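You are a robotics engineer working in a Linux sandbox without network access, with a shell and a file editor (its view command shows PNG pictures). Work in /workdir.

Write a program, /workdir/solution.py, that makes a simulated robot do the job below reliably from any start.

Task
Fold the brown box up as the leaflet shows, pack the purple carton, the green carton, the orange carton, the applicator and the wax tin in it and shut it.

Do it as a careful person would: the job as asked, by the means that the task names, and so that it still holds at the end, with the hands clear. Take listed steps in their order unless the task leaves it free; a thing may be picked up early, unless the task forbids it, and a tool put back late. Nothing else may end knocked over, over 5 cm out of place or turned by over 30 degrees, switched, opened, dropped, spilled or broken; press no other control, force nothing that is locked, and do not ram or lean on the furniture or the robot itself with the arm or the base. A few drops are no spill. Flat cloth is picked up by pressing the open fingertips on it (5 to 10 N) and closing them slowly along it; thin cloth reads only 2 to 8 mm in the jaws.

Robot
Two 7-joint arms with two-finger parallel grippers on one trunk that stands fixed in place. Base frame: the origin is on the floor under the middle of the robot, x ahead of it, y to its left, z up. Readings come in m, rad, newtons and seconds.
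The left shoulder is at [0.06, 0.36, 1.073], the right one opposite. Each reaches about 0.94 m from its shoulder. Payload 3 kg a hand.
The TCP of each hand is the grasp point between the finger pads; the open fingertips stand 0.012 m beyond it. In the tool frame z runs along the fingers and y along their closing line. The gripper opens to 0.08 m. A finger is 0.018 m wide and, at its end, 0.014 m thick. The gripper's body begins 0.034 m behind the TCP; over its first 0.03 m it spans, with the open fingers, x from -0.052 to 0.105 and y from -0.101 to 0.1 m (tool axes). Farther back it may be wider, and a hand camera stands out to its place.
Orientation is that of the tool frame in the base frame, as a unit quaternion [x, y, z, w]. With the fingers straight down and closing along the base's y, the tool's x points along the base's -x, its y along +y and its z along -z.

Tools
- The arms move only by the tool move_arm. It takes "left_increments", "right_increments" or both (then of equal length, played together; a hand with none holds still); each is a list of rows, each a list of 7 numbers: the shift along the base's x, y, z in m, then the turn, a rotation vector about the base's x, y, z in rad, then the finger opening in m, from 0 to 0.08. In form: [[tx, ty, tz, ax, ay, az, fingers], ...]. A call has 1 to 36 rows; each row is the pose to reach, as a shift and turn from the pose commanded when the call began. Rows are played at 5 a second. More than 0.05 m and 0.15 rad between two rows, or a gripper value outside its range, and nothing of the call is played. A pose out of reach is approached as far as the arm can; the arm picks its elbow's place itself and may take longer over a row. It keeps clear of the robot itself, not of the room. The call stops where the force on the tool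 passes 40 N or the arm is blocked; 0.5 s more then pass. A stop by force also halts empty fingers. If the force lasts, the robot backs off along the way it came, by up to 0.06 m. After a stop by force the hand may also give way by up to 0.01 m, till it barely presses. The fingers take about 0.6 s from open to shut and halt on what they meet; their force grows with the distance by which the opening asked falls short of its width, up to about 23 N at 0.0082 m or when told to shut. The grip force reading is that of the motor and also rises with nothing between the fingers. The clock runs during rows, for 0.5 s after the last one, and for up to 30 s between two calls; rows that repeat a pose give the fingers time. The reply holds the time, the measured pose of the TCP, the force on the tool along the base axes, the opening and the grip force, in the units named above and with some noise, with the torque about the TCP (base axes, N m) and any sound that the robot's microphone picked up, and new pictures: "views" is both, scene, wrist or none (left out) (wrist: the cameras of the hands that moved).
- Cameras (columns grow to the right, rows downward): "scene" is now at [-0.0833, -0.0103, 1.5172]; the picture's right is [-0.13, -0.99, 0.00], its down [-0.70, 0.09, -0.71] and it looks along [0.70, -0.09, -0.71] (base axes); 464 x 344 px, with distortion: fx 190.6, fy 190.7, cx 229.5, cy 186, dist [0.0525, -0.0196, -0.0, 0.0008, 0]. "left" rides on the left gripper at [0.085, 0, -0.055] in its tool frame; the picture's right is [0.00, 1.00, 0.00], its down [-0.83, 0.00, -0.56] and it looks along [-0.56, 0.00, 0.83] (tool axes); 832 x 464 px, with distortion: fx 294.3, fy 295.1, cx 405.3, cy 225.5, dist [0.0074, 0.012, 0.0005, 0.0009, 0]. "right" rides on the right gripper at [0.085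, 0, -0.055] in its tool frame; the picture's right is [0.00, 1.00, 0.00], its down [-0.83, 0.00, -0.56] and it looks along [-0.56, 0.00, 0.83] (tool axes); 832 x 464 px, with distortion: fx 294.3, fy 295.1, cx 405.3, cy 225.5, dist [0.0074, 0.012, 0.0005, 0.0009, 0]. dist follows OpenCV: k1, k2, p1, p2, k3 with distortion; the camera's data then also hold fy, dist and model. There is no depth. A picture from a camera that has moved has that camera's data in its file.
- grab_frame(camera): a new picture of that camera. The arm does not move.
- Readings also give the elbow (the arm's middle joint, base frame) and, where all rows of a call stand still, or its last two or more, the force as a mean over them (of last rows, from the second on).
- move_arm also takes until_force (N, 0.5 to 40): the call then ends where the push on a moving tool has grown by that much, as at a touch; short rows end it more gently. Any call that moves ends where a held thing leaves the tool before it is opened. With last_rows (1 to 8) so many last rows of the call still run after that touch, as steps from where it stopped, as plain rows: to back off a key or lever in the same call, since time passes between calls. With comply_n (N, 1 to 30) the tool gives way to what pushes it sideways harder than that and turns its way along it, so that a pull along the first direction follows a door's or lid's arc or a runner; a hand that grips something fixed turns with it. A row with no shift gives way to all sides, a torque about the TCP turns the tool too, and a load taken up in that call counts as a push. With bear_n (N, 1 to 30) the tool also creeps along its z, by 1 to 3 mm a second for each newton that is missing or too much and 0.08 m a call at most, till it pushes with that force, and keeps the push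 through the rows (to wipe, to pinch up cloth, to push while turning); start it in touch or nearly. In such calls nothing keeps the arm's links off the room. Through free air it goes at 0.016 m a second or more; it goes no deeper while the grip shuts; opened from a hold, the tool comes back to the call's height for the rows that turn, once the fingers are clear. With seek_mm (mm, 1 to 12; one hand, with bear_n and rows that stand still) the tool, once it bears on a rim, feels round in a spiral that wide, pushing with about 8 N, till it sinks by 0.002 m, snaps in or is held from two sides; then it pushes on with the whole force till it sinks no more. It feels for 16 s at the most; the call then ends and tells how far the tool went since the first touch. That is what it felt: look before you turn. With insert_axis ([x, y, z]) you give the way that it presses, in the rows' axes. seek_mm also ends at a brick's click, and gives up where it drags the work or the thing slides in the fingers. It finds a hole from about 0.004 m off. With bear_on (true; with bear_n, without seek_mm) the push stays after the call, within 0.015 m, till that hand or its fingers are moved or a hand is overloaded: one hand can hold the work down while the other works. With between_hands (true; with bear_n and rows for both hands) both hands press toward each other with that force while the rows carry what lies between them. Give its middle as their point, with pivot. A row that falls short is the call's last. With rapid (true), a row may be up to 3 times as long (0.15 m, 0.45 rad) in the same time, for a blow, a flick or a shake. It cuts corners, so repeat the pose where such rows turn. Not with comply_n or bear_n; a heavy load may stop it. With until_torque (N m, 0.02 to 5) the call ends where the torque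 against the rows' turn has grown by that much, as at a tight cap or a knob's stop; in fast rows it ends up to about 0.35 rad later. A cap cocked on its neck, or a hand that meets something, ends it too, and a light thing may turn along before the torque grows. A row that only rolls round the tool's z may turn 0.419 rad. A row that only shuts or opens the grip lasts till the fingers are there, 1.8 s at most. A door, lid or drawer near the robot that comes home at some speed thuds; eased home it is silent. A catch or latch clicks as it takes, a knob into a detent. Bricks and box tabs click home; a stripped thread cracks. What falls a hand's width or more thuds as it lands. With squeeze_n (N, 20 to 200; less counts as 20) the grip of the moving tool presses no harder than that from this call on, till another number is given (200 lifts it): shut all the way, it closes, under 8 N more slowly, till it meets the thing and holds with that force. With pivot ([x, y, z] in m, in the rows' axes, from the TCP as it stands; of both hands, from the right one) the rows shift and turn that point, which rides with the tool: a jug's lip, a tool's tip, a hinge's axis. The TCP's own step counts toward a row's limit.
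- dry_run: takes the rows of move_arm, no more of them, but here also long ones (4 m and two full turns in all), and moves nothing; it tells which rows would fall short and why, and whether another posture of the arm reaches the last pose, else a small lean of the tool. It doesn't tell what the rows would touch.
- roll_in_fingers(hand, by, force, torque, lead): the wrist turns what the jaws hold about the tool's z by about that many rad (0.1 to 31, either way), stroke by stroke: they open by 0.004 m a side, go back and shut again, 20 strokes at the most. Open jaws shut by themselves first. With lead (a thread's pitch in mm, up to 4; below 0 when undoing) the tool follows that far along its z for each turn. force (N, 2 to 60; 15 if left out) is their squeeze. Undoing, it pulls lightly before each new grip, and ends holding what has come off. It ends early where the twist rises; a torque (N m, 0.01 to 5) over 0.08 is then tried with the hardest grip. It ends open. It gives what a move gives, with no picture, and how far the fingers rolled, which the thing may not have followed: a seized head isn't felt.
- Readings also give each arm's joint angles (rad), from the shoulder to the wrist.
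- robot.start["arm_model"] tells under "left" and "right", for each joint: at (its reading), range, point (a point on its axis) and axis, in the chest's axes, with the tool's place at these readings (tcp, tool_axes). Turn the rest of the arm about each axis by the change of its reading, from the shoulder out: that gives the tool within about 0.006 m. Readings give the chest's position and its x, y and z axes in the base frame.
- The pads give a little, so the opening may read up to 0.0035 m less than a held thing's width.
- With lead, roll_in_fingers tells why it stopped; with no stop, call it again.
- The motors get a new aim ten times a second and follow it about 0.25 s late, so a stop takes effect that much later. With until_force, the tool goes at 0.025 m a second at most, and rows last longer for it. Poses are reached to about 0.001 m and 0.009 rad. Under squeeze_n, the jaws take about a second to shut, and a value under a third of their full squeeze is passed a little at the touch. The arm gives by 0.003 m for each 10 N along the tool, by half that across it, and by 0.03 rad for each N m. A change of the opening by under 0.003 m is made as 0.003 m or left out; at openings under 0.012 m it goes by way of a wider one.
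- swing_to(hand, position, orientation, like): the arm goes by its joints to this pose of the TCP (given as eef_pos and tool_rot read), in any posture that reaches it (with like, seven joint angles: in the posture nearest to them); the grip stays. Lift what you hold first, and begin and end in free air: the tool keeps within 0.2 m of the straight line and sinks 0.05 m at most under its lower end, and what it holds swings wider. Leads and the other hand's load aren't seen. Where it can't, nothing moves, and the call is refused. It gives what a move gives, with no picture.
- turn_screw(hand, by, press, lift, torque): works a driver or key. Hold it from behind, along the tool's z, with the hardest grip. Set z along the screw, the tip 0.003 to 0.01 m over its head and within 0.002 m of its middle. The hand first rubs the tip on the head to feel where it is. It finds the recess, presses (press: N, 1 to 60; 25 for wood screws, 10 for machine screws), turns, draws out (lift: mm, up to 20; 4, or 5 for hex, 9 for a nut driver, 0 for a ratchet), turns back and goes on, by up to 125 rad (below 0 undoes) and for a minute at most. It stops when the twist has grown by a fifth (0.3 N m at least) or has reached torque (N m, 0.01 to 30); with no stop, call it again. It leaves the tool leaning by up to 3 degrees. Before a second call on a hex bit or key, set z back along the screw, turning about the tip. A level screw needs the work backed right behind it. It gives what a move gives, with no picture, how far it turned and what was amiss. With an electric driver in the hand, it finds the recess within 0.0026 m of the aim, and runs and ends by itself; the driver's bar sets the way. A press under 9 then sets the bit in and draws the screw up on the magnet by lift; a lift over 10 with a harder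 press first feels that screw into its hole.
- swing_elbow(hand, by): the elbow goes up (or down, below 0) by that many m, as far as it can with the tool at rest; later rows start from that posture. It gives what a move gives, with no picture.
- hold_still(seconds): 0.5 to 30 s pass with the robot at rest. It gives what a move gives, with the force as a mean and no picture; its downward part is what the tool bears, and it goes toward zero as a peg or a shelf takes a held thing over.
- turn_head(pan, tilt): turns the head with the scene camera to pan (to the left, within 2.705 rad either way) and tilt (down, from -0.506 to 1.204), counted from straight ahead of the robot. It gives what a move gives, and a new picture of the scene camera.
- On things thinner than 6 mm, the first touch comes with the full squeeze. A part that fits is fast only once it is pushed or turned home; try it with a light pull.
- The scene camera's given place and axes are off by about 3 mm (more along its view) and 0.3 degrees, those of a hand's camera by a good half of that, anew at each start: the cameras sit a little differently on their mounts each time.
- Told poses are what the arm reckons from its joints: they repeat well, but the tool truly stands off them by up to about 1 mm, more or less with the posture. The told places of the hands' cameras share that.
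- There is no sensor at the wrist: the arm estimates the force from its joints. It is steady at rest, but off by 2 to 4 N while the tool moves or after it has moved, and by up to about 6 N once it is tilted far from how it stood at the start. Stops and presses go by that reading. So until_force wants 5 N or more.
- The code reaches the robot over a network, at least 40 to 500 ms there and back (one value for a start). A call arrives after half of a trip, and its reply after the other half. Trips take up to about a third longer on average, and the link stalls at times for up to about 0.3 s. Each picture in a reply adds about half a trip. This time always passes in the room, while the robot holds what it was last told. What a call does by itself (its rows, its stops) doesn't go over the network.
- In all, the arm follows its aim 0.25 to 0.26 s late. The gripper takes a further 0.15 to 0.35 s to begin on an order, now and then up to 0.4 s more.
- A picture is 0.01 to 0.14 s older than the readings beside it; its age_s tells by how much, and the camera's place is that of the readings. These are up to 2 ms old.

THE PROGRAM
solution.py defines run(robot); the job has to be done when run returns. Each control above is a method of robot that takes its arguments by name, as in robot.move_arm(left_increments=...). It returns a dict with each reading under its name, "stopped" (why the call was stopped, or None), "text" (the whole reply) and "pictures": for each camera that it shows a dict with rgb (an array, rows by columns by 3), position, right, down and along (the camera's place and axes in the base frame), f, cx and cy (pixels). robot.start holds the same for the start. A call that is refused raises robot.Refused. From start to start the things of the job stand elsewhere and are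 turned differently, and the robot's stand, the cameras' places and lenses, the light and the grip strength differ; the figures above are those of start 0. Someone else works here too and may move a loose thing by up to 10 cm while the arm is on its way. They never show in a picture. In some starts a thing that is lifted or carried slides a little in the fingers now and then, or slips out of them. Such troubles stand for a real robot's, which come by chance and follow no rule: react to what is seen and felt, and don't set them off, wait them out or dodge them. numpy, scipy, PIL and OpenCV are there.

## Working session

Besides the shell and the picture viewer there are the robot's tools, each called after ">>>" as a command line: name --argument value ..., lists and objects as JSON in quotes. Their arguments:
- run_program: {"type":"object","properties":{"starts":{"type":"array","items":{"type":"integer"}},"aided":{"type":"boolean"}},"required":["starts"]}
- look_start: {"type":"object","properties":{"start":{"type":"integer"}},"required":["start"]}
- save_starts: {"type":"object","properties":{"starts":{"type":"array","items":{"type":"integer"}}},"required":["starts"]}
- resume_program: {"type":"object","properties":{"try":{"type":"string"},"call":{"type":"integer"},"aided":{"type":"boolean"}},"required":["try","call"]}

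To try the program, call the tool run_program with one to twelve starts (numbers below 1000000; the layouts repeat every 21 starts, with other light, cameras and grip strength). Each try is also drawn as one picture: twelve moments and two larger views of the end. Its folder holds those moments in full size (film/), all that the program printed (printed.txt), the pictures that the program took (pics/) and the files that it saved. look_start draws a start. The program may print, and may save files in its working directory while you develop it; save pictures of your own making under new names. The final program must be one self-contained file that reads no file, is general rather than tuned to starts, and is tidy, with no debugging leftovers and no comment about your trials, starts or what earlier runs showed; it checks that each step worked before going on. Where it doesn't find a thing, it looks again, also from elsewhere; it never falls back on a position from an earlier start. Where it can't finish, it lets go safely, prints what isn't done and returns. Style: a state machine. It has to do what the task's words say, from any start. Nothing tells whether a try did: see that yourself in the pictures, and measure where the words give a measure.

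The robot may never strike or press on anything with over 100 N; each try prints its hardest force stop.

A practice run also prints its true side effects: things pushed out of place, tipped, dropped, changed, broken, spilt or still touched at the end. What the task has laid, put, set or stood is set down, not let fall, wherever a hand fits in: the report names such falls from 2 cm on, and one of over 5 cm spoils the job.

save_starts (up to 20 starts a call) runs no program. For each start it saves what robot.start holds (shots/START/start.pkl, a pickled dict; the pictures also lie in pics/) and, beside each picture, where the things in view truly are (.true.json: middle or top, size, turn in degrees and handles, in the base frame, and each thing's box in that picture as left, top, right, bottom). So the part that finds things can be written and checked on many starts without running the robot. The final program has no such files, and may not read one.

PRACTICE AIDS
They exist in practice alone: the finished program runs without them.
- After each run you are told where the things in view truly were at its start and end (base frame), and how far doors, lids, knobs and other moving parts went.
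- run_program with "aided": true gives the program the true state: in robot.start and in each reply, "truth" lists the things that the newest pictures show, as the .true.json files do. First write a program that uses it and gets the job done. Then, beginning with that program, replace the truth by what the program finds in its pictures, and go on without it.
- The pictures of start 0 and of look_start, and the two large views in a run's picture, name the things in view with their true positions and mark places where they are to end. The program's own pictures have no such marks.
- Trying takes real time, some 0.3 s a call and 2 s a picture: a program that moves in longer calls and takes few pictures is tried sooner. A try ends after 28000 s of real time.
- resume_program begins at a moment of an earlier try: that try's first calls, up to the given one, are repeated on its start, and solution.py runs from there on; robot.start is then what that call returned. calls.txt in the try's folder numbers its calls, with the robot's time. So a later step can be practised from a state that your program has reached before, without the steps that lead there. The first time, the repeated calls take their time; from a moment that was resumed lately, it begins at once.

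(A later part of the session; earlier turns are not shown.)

```bash
cd /workdir; ls; ls src; wc -l src/*; cat src/build.sh
```

```text
dev
keep
pics
runs
shots
solution.py
src
start0
tmp
a_geometry.py
b_arms.py
build.sh
c_eyes.py
d_hands.py
e_pack.py
f_job.py
z_dev.py
  225 src/a_geometry.py
  144 src/b_arms.py
    3 src/build.sh
   94 src/c_eyes.py
  435 src/d_hands.py
   54 src/e_pack.py
  220 src/f_job.py
  124 src/z_dev.py
 1299 total
#!/bin/bash
cd /workdir; if [ "$1" = final ]; then cat src/[a-f]_*.py > solution.py; else cat src/[a-f]_*.py src/z_dev.py $2 > solution.py; fi
python3 -c "import solution"
```

```bash
cd /workdir; cat src/a_geometry.py src/b_arms.py
```

```text
"""Folds a mailer box from its flat blank, packs five goods in it and shuts it.

The job is a state machine (class Job). Each state makes one move (class Hands), looks at the
outcome through the wrist cameras (class Eyes) and picks the next state from what it sees.

Places in the room are in metres. Places on the box are in millimetres, in its own axes: X points
to the side wall nearest the robot, Y to the lid, Z up. Angles are in degrees unless noted.
"""
import collections
import enum
import math
import re

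import cv2
import numpy as np
from scipy.spatial.transform import Rotation as Rot

LEFT, RIGHT = 'left', 'right'
UP = np.array([0.0, 0.0, 1.0])
TABLE = 0.74        # height of the table top
TIP = 0.012         # from the TCP to the fingertips
CARD = 3.0          # thickness of the card, mm
REACH = 0.712       # longest usable stretch of an arm
SHOULDER = {LEFT: np.array([0.06, 0.36, 1.073]), RIGHT: np.array([0.06, -0.36, 1.073])}
WRIST_MIDDLE = {LEFT: -1.45, RIGHT: 1.3}    # middle of each hand's range of turn, rad


class Setback(Exception):
    """A move or a look went wrong; the state may be tried again."""


class GiveUp(Exception):
    """The job can't be finished."""


# ---------------------------------------------------------------------------- geometry

def sind(angle):
    return math.sin(math.radians(angle))


def cosd(angle):
    return math.cos(math.radians(angle))


def tand(angle):
    return math.tan(math.radians(angle))


def atand(y, x):
    return math.degrees(math.atan2(y, x))


def wrap(angle, period=2 * math.pi):
    return (angle + period / 2) % period - period / 2


def unit(v):
    return np.asarray(v, float) / np.linalg.norm(v)


def turn_about(axis, angle):
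    return Rot.from_rotvec(np.asarray(axis, float) * math.radians(angle))


def tool_turn(fingers, camera):
    """Orientation with the fingers along one direction and the hand's camera towards another."""
    z = unit(fingers)
    y = unit(np.cross(z, camera))
    return Rot.from_matrix(np.column_stack([np.cross(y, z), y, z]))


def stretch(hand, tip, turn):
    """How far the arm must stretch to put its fingertips at this pose."""
    z = turn.apply(UP)
    span = tip - 0.219 * z - SHOULDER[hand]
    along = span @ z
    return math.hypot(along, np.linalg.norm(span - along * z) - 0.088)


def hand_yaw(hand, turn):
    """The hand's turn about the vertical, unwrapped to the range of its wrist, rad."""
    back, z = turn.apply([-1, 0, 0]), turn.apply(UP)
    axis = np.cross(z, -UP)
    if np.linalg.norm(axis) > 1e-6:
        back = Rot.from_rotvec(unit(axis) * math.atan2(np.linalg.norm(axis), -z[2])).apply(back)
    return WRIST_MIDDLE[hand] + wrap(math.atan2(back[1], back[0]) - WRIST_MIDDLE[hand])


def leaned(pose, axis, angle, pivot=0.0):
    """The pose tilted about an axis through the point that lies pivot above the fingertips."""
    tilt = turn_about(axis, angle)
    return (pose[0] + UP * pivot - tilt.apply(UP * pivot), tilt * pose[1], *pose[2:])


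def lean_needed(hand, poses, axis, pivot=0.0):
    """The least tilt that brings all these poses within reach."""
    for angle in range(40):
        if all(stretch(hand, *leaned(p, axis, angle, pivot)[:2]) <= REACH for p in poses):
            break
    return angle


# ---------------------------------------------------------------------------- the box

Panel = collections.namedtuple('Panel', 'parent hinge outward outline')


def mirrored(half):
    return half + [(-x, y) for x, y in reversed(half)]


def blank_panels():
    """The panels as they lie in the flat blank. Each outline begins and ends at the hinge."""
    panels = {
        'base': Panel(None, (0, 0), (0, 0), mirrored([(101.5, -91.5), (101.5, 91.5)])),
        'front': Panel('base', (0, -91.5), (0, -1), mirrored([(103, -91.5), (103, -144.5)])),
        'ridge': Panel('front', (0, -144.5), (0, -1), mirrored([(98.6, -144.5), (98.6, -151.5)])),
        'inner': Panel('ridge', (0, -151.5), (0, -1), mirrored(
            [(97.6, -151.5), (97.6, -203), (75, -203), (75, -206), (40, -206), (40, -203)])),
        'back': Panel('base', (0, 91.5), (0, 1), mirrored([(103, 91.5), (103, 144.5)])),
        'lid': Panel('back', (0, 144.5), (0, 1), mirrored([(97, 144.5), (97, 317)])),
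        'flap': Panel('lid', (0, 317), (0, 1), mirrored([(93, 317), (81, 362)])),
    }
    side = [(101.5, -88.5), (154.5, -88.5), (154.5, 88.5), (101.5, 88.5)]
    ear = [(104.2, 88.5), (104.2, 148.5), (142, 148.5), (152, 128.5), (152, 88.5)]
    wing = [(97, 151), (120, 163), (134, 182), (142, 208), (142, 298), (97, 310)]
    for name, sx in (('near', 1), ('far', -1)):
        panels[f'{name} side'] = Panel('base', (sx * 101.5, 0), (sx, 0), [(sx * x, y) for x, y in side])
        panels[f'{name} wing'] = Panel('lid', (sx * 97, 255), (sx, 0), [(sx * x, y) for x, y in wing])
        for end, sy in (('front', -1), ('back', 1)):
            panels[f'{name} {end} ear'] = Panel(
                f'{name} side', (sx * 128, sy * 88.5), (0, sy), [(sx * x, sy * y) for x, y in ear])
    return panels


PANELS = blank_panels()
HINGED = list(PANELS)[1:]
SIDES = ['near side', 'far side']
FRONT_EARS = ['far front ear', 'near front ear']
BACK_EARS = ['near back ear', 'far back ear']
WINGS = ['near wing', 'far wing']


class Box:
    """Where the box stands and how far each panel is folded. The yaw is in rad."""

    def __init__(self, x, y, yaw, folds=None):
        self.origin = np.array([x, y, TABLE])
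        self.yaw = yaw
        self.turn = Rot.from_euler('z', yaw)
        self.folds = dict(folds or dict.fromkeys(HINGED, 0.0))

    def point(self, x, y, z):
        return self.origin + self.turn.apply([x, y, z]) / 1000

    def way(self, x, y, z):
        return self.turn.apply([x, y, z])

    def local(self, point):
        return self.turn.inv().apply(np.asarray(point) - self.origin) * 1000

    def lid_point(self, back, lid, x, along, below=0.0):
        """A point of the lid, given the folds of the back wall and of the lid."""
        slope = back + lid
        return self.point(x, 91.5 + 53 * cosd(back) + along * cosd(slope) - below * sind(slope),
                          1.5 + 53 * sind(back) + along * sind(slope) + below * cosd(slope))

    def frames(self):
        """For each panel, the turn and shift that take points of the flat blank into the room."""
        frames = {'base': (self.turn.as_matrix() / 1000, self.origin)}
        for name in HINGED:
            panel = PANELS[name]
            pivot = np.array([*panel.hinge, CARD / 2])
            fold = turn_about(np.cross([*panel.outward, 0], UP), self.folds[name]).as_matrix()
            turn, shift = frames[panel.parent]
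            frames[name] = (turn @ fold, shift + turn @ (pivot - fold @ pivot))
        return frames


class Crease:
    """The upright plane across a crease that lies on the table: mm outward from it and mm up."""

    WIDTH = {'near side': 53, 'far side': 53, 'near wing': 45, 'far wing': 45, 'flap': 45,
             'ridge': 58.5, 'front': 53}

    def __init__(self, box, name, x=0.0):
        panel = PANELS[name]
        self.origin = box.point(panel.hinge[0] + x, panel.hinge[1], 0)
        self.outward = box.way(*panel.outward, 0)
        self.along = box.way(abs(panel.outward[1]), abs(panel.outward[0]), 0)
        self.width = self.WIDTH[name]
        self.fold = box.folds[name] + (box.folds['inner'] if name == 'ridge' else 0)

    def point(self, out, up):
        return self.origin + (self.outward * out + UP * up) / 1000

    def local(self, point):
        return np.array([(point - self.origin) @ self.outward, point[2] - TABLE]) * 1000

    def turn(self, roll):
        """A hand that closes across the crease, its outer finger raised by the roll."""
        return tool_turn(sind(roll) * self.outward - cosd(roll) * UP, self.along)

    def stance(self, inset, roll, gap, height=CARD):
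        """The pose whose inner finger stands so far inside the crease."""
        half = gap / 2 + 9
        return self.point(half * cosd(roll) - inset, height + half * sind(roll)), self.turn(roll)

    def edge_in_hand(self, inset, fold, roll):
        """The panel's edge as seen from the inner fingertip: across the jaws and up the fingers."""
        out = inset + self.width * cosd(fold) + 1.5 * sind(fold)
        up = self.width * sind(fold) - 1.5 * cosd(fold) - 1.5
        return out * cosd(roll) + up * sind(roll), up * cosd(roll) - out * sind(roll)

    def gap_at(self, inset, fold, roll):
        """The opening at which the outer finger touches the panel."""
        if fold < 90 + roll:
            return self.edge_in_hand(inset, fold, roll)[0] - 9
        return (inset * sind(fold) + 1.5 + 1.5 * cosd(fold)) / sind(fold - roll) - 9

    def inset_for(self, roll):
        """The inset at which the outer finger of the open hand touches the panel's edge."""
        return (89 / cosd(roll) - self.width * cosd(self.fold) - 1.5 * sind(self.fold)
                - (self.width * sind(self.fold) - CARD) * tand(roll))


# ---------------------------------------------------------------------------- the arms

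class Arms:
    """Moves the fingertips along waypoints (tip, turn[, opening in mm]) and keeps the readings."""

    TRAVEL_HEIGHT = 0.87

    def __init__(self, robot):
        self.robot = robot
        self.reply = robot.start
        self.opening = {h: min(80.0, self.gap(h)) for h in (LEFT, RIGHT)}
        self.aim = {h: self.pose(h) for h in (LEFT, RIGHT)}

    def pose(self, hand):
        turn = Rot.from_quat(self.reply[hand + '_tool_rot'])
        return np.array(self.reply[hand + '_eef_pos']) + turn.apply(UP * TIP), turn

    def tip(self, hand):
        return self.pose(hand)[0]

    def force(self, hand):
        return np.array(self.reply[hand + '_force'])

    def gap(self, hand):
        return 1000 * self.reply[hand + '_opening']

    def grip(self, hand):
        return self.reply[hand + '_gripper_force']

    def sync(self, hand):
        self.aim[hand] = self.pose(hand)

    @staticmethod
    def increments(start, poses):
        """The rows of move_arm that lead from start through the poses."""
        tcp = start[0] - start[1].apply(UP * TIP)
        return [[*(tip - turn.apply(UP * TIP) - tcp), *(turn * start[1].inv()).as_rotvec(), gap / 1000]
                for tip, turn, gap in poses]

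    def call(self, rows, **options):
        """One move_arm. Tells whether it ran to its end."""
        rows = {h + '_increments': np.array(r, float).tolist() for h, r in rows.items()}
        try:
            self.reply = self.robot.move_arm(**rows, views='none', **options)
        except self.robot.Refused as refusal:
            raise Setback(f'a move was refused: {refusal}') from refusal
        return not self.reply['stopped']

    def interpolate(self, hand, waypoints, step):
        """Poses close enough for rows, turning the way round that the wrist allows."""
        (tip0, turn0), gap = self.aim[hand], self.opening[hand]
        poses = []
        for tip, turn, *opening in waypoints:
            gap = opening[0] if opening else gap
            yaw0, yaw = hand_yaw(hand, turn0), hand_yaw(hand, turn)
            lean0, lean = turn0 * Rot.from_euler('z', yaw0), turn * Rot.from_euler('z', yaw)
            tilt = (lean * lean0.inv()).as_rotvec()
            rows = max(np.linalg.norm(tip - tip0) / step, (np.linalg.norm(tilt) + abs(yaw - yaw0)) / 0.13)
            for s in np.linspace(0, 1, max(1, math.ceil(rows - 1e-6)) + 1)[1:]:
                between = Rot.from_rotvec(tilt * s) * lean0 * Rot.from_euler('z', -yaw0 - (yaw - yaw0) * s)
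                poses.append((tip0 + (tip - tip0) * s, between, gap))
            tip0, turn0 = tip, turn
        return poses

    def follow(self, waypoints, step=0.04, laden=False, **options):
        """Plays the waypoints of one or both hands. Tells whether the hands got there.

        Card that slips off a finger stops a call too; only a laden hand stays stopped then.
        """
        paths = {h: self.interpolate(h, w, step) for h, w in waypoints.items()}
        count = max(len(path) for path in paths.values())
        for path in paths.values():
            path += [path[-1]] * (count - len(path))
        first = 0
        while first < count:
            end = first + 1
            while end < min(count, first + 36) and all(
                    (path[end][1] * self.aim[h][1].inv()).magnitude() < 2.8 for h, path in paths.items()):
                end += 1
            done = self.call({h: self.increments(self.aim[h], path[first:end]) for h, path in paths.items()},
                             **options)
            if not done and not laden and 'held thing' in self.reply['stopped']:
                first = min(end - 1, first + int(re.search(r'row (\d+)', self.reply['stopped'])[1]) - 1)
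                for hand in paths:
                    self.sync(hand)
                continue
            for hand, path in paths.items():
                self.aim[hand], self.opening[hand] = path[end - 1][:2], path[end - 1][2]
            if not (done and all(self.arrived(hand) for hand in paths)):
                for hand in paths:
                    self.sync(hand)
                return False
            first = end
        return True

    def arrived(self, hand):
        (tip, turn), (aim, aim_turn) = self.pose(hand), self.aim[hand]
        give = 0.006 + 0.0007 * np.linalg.norm(self.force(hand))
        return np.linalg.norm(tip - aim) < give and (turn * aim_turn.inv()).magnitude() < 0.08

    def move(self, hand, *waypoints, **options):
        return self.follow({hand: waypoints}, **options)

    def must(self, hand, *waypoints, **options):
        if not self.move(hand, *waypoints, **options):
            raise Setback(f"the {hand} hand did not arrive ({self.reply['stopped'] or 'out of reach'})")

    def shift(self, hand, by, *opening, **options):
        tip, turn = self.aim[hand]
        return self.move(hand, (tip + by, turn, *opening), **options)

    def set_jaws(self, hand, opening):
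        return self.shift(hand, np.zeros(3), opening)

    def rows(self, hand, rows, **options):
        """Plays rows that count from the pose last commanded, as moves in contact need."""
        done = self.call({hand: rows}, **options)
        self.sync(hand)
        self.opening[hand] = 1000 * rows[-1][6]
        return done

    def nudge(self, hand, shifts, **options):
        return self.rows(hand, [[*by, 0, 0, 0, self.opening[hand] / 1000] for by in shifts], **options)

    def route(self, hand, tip, turn, opening, height=TRAVEL_HEIGHT):
        """Waypoints up, across and down."""
        self.sync(hand)
        here, here_turn = self.aim[hand]
        rise = [(np.array([*here[:2], height]), here_turn)] if here[2] < height - 0.005 else []
        return rise + [(np.array([*tip[:2], max(height, tip[2])]), turn, opening), (tip, turn)]

    def travel(self, hand, tip, turn, opening, height=TRAVEL_HEIGHT):
        self.must(hand, *self.route(hand, tip, turn, opening, height))

    def park(self, hand):
        side = 1 if hand == LEFT else -1
        tip = np.array([0.48, 0.40 if hand == LEFT else -0.60, 1.0])
        if np.linalg.norm(self.tip(hand) - tip) > 0.01:
            self.travel(hand, tip, tool_turn(-UP, [0, side, 0]), 80, height=0.92)

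    def picture(self, camera):
        return self.robot.grab_frame(camera=camera)['pictures'][camera]
```

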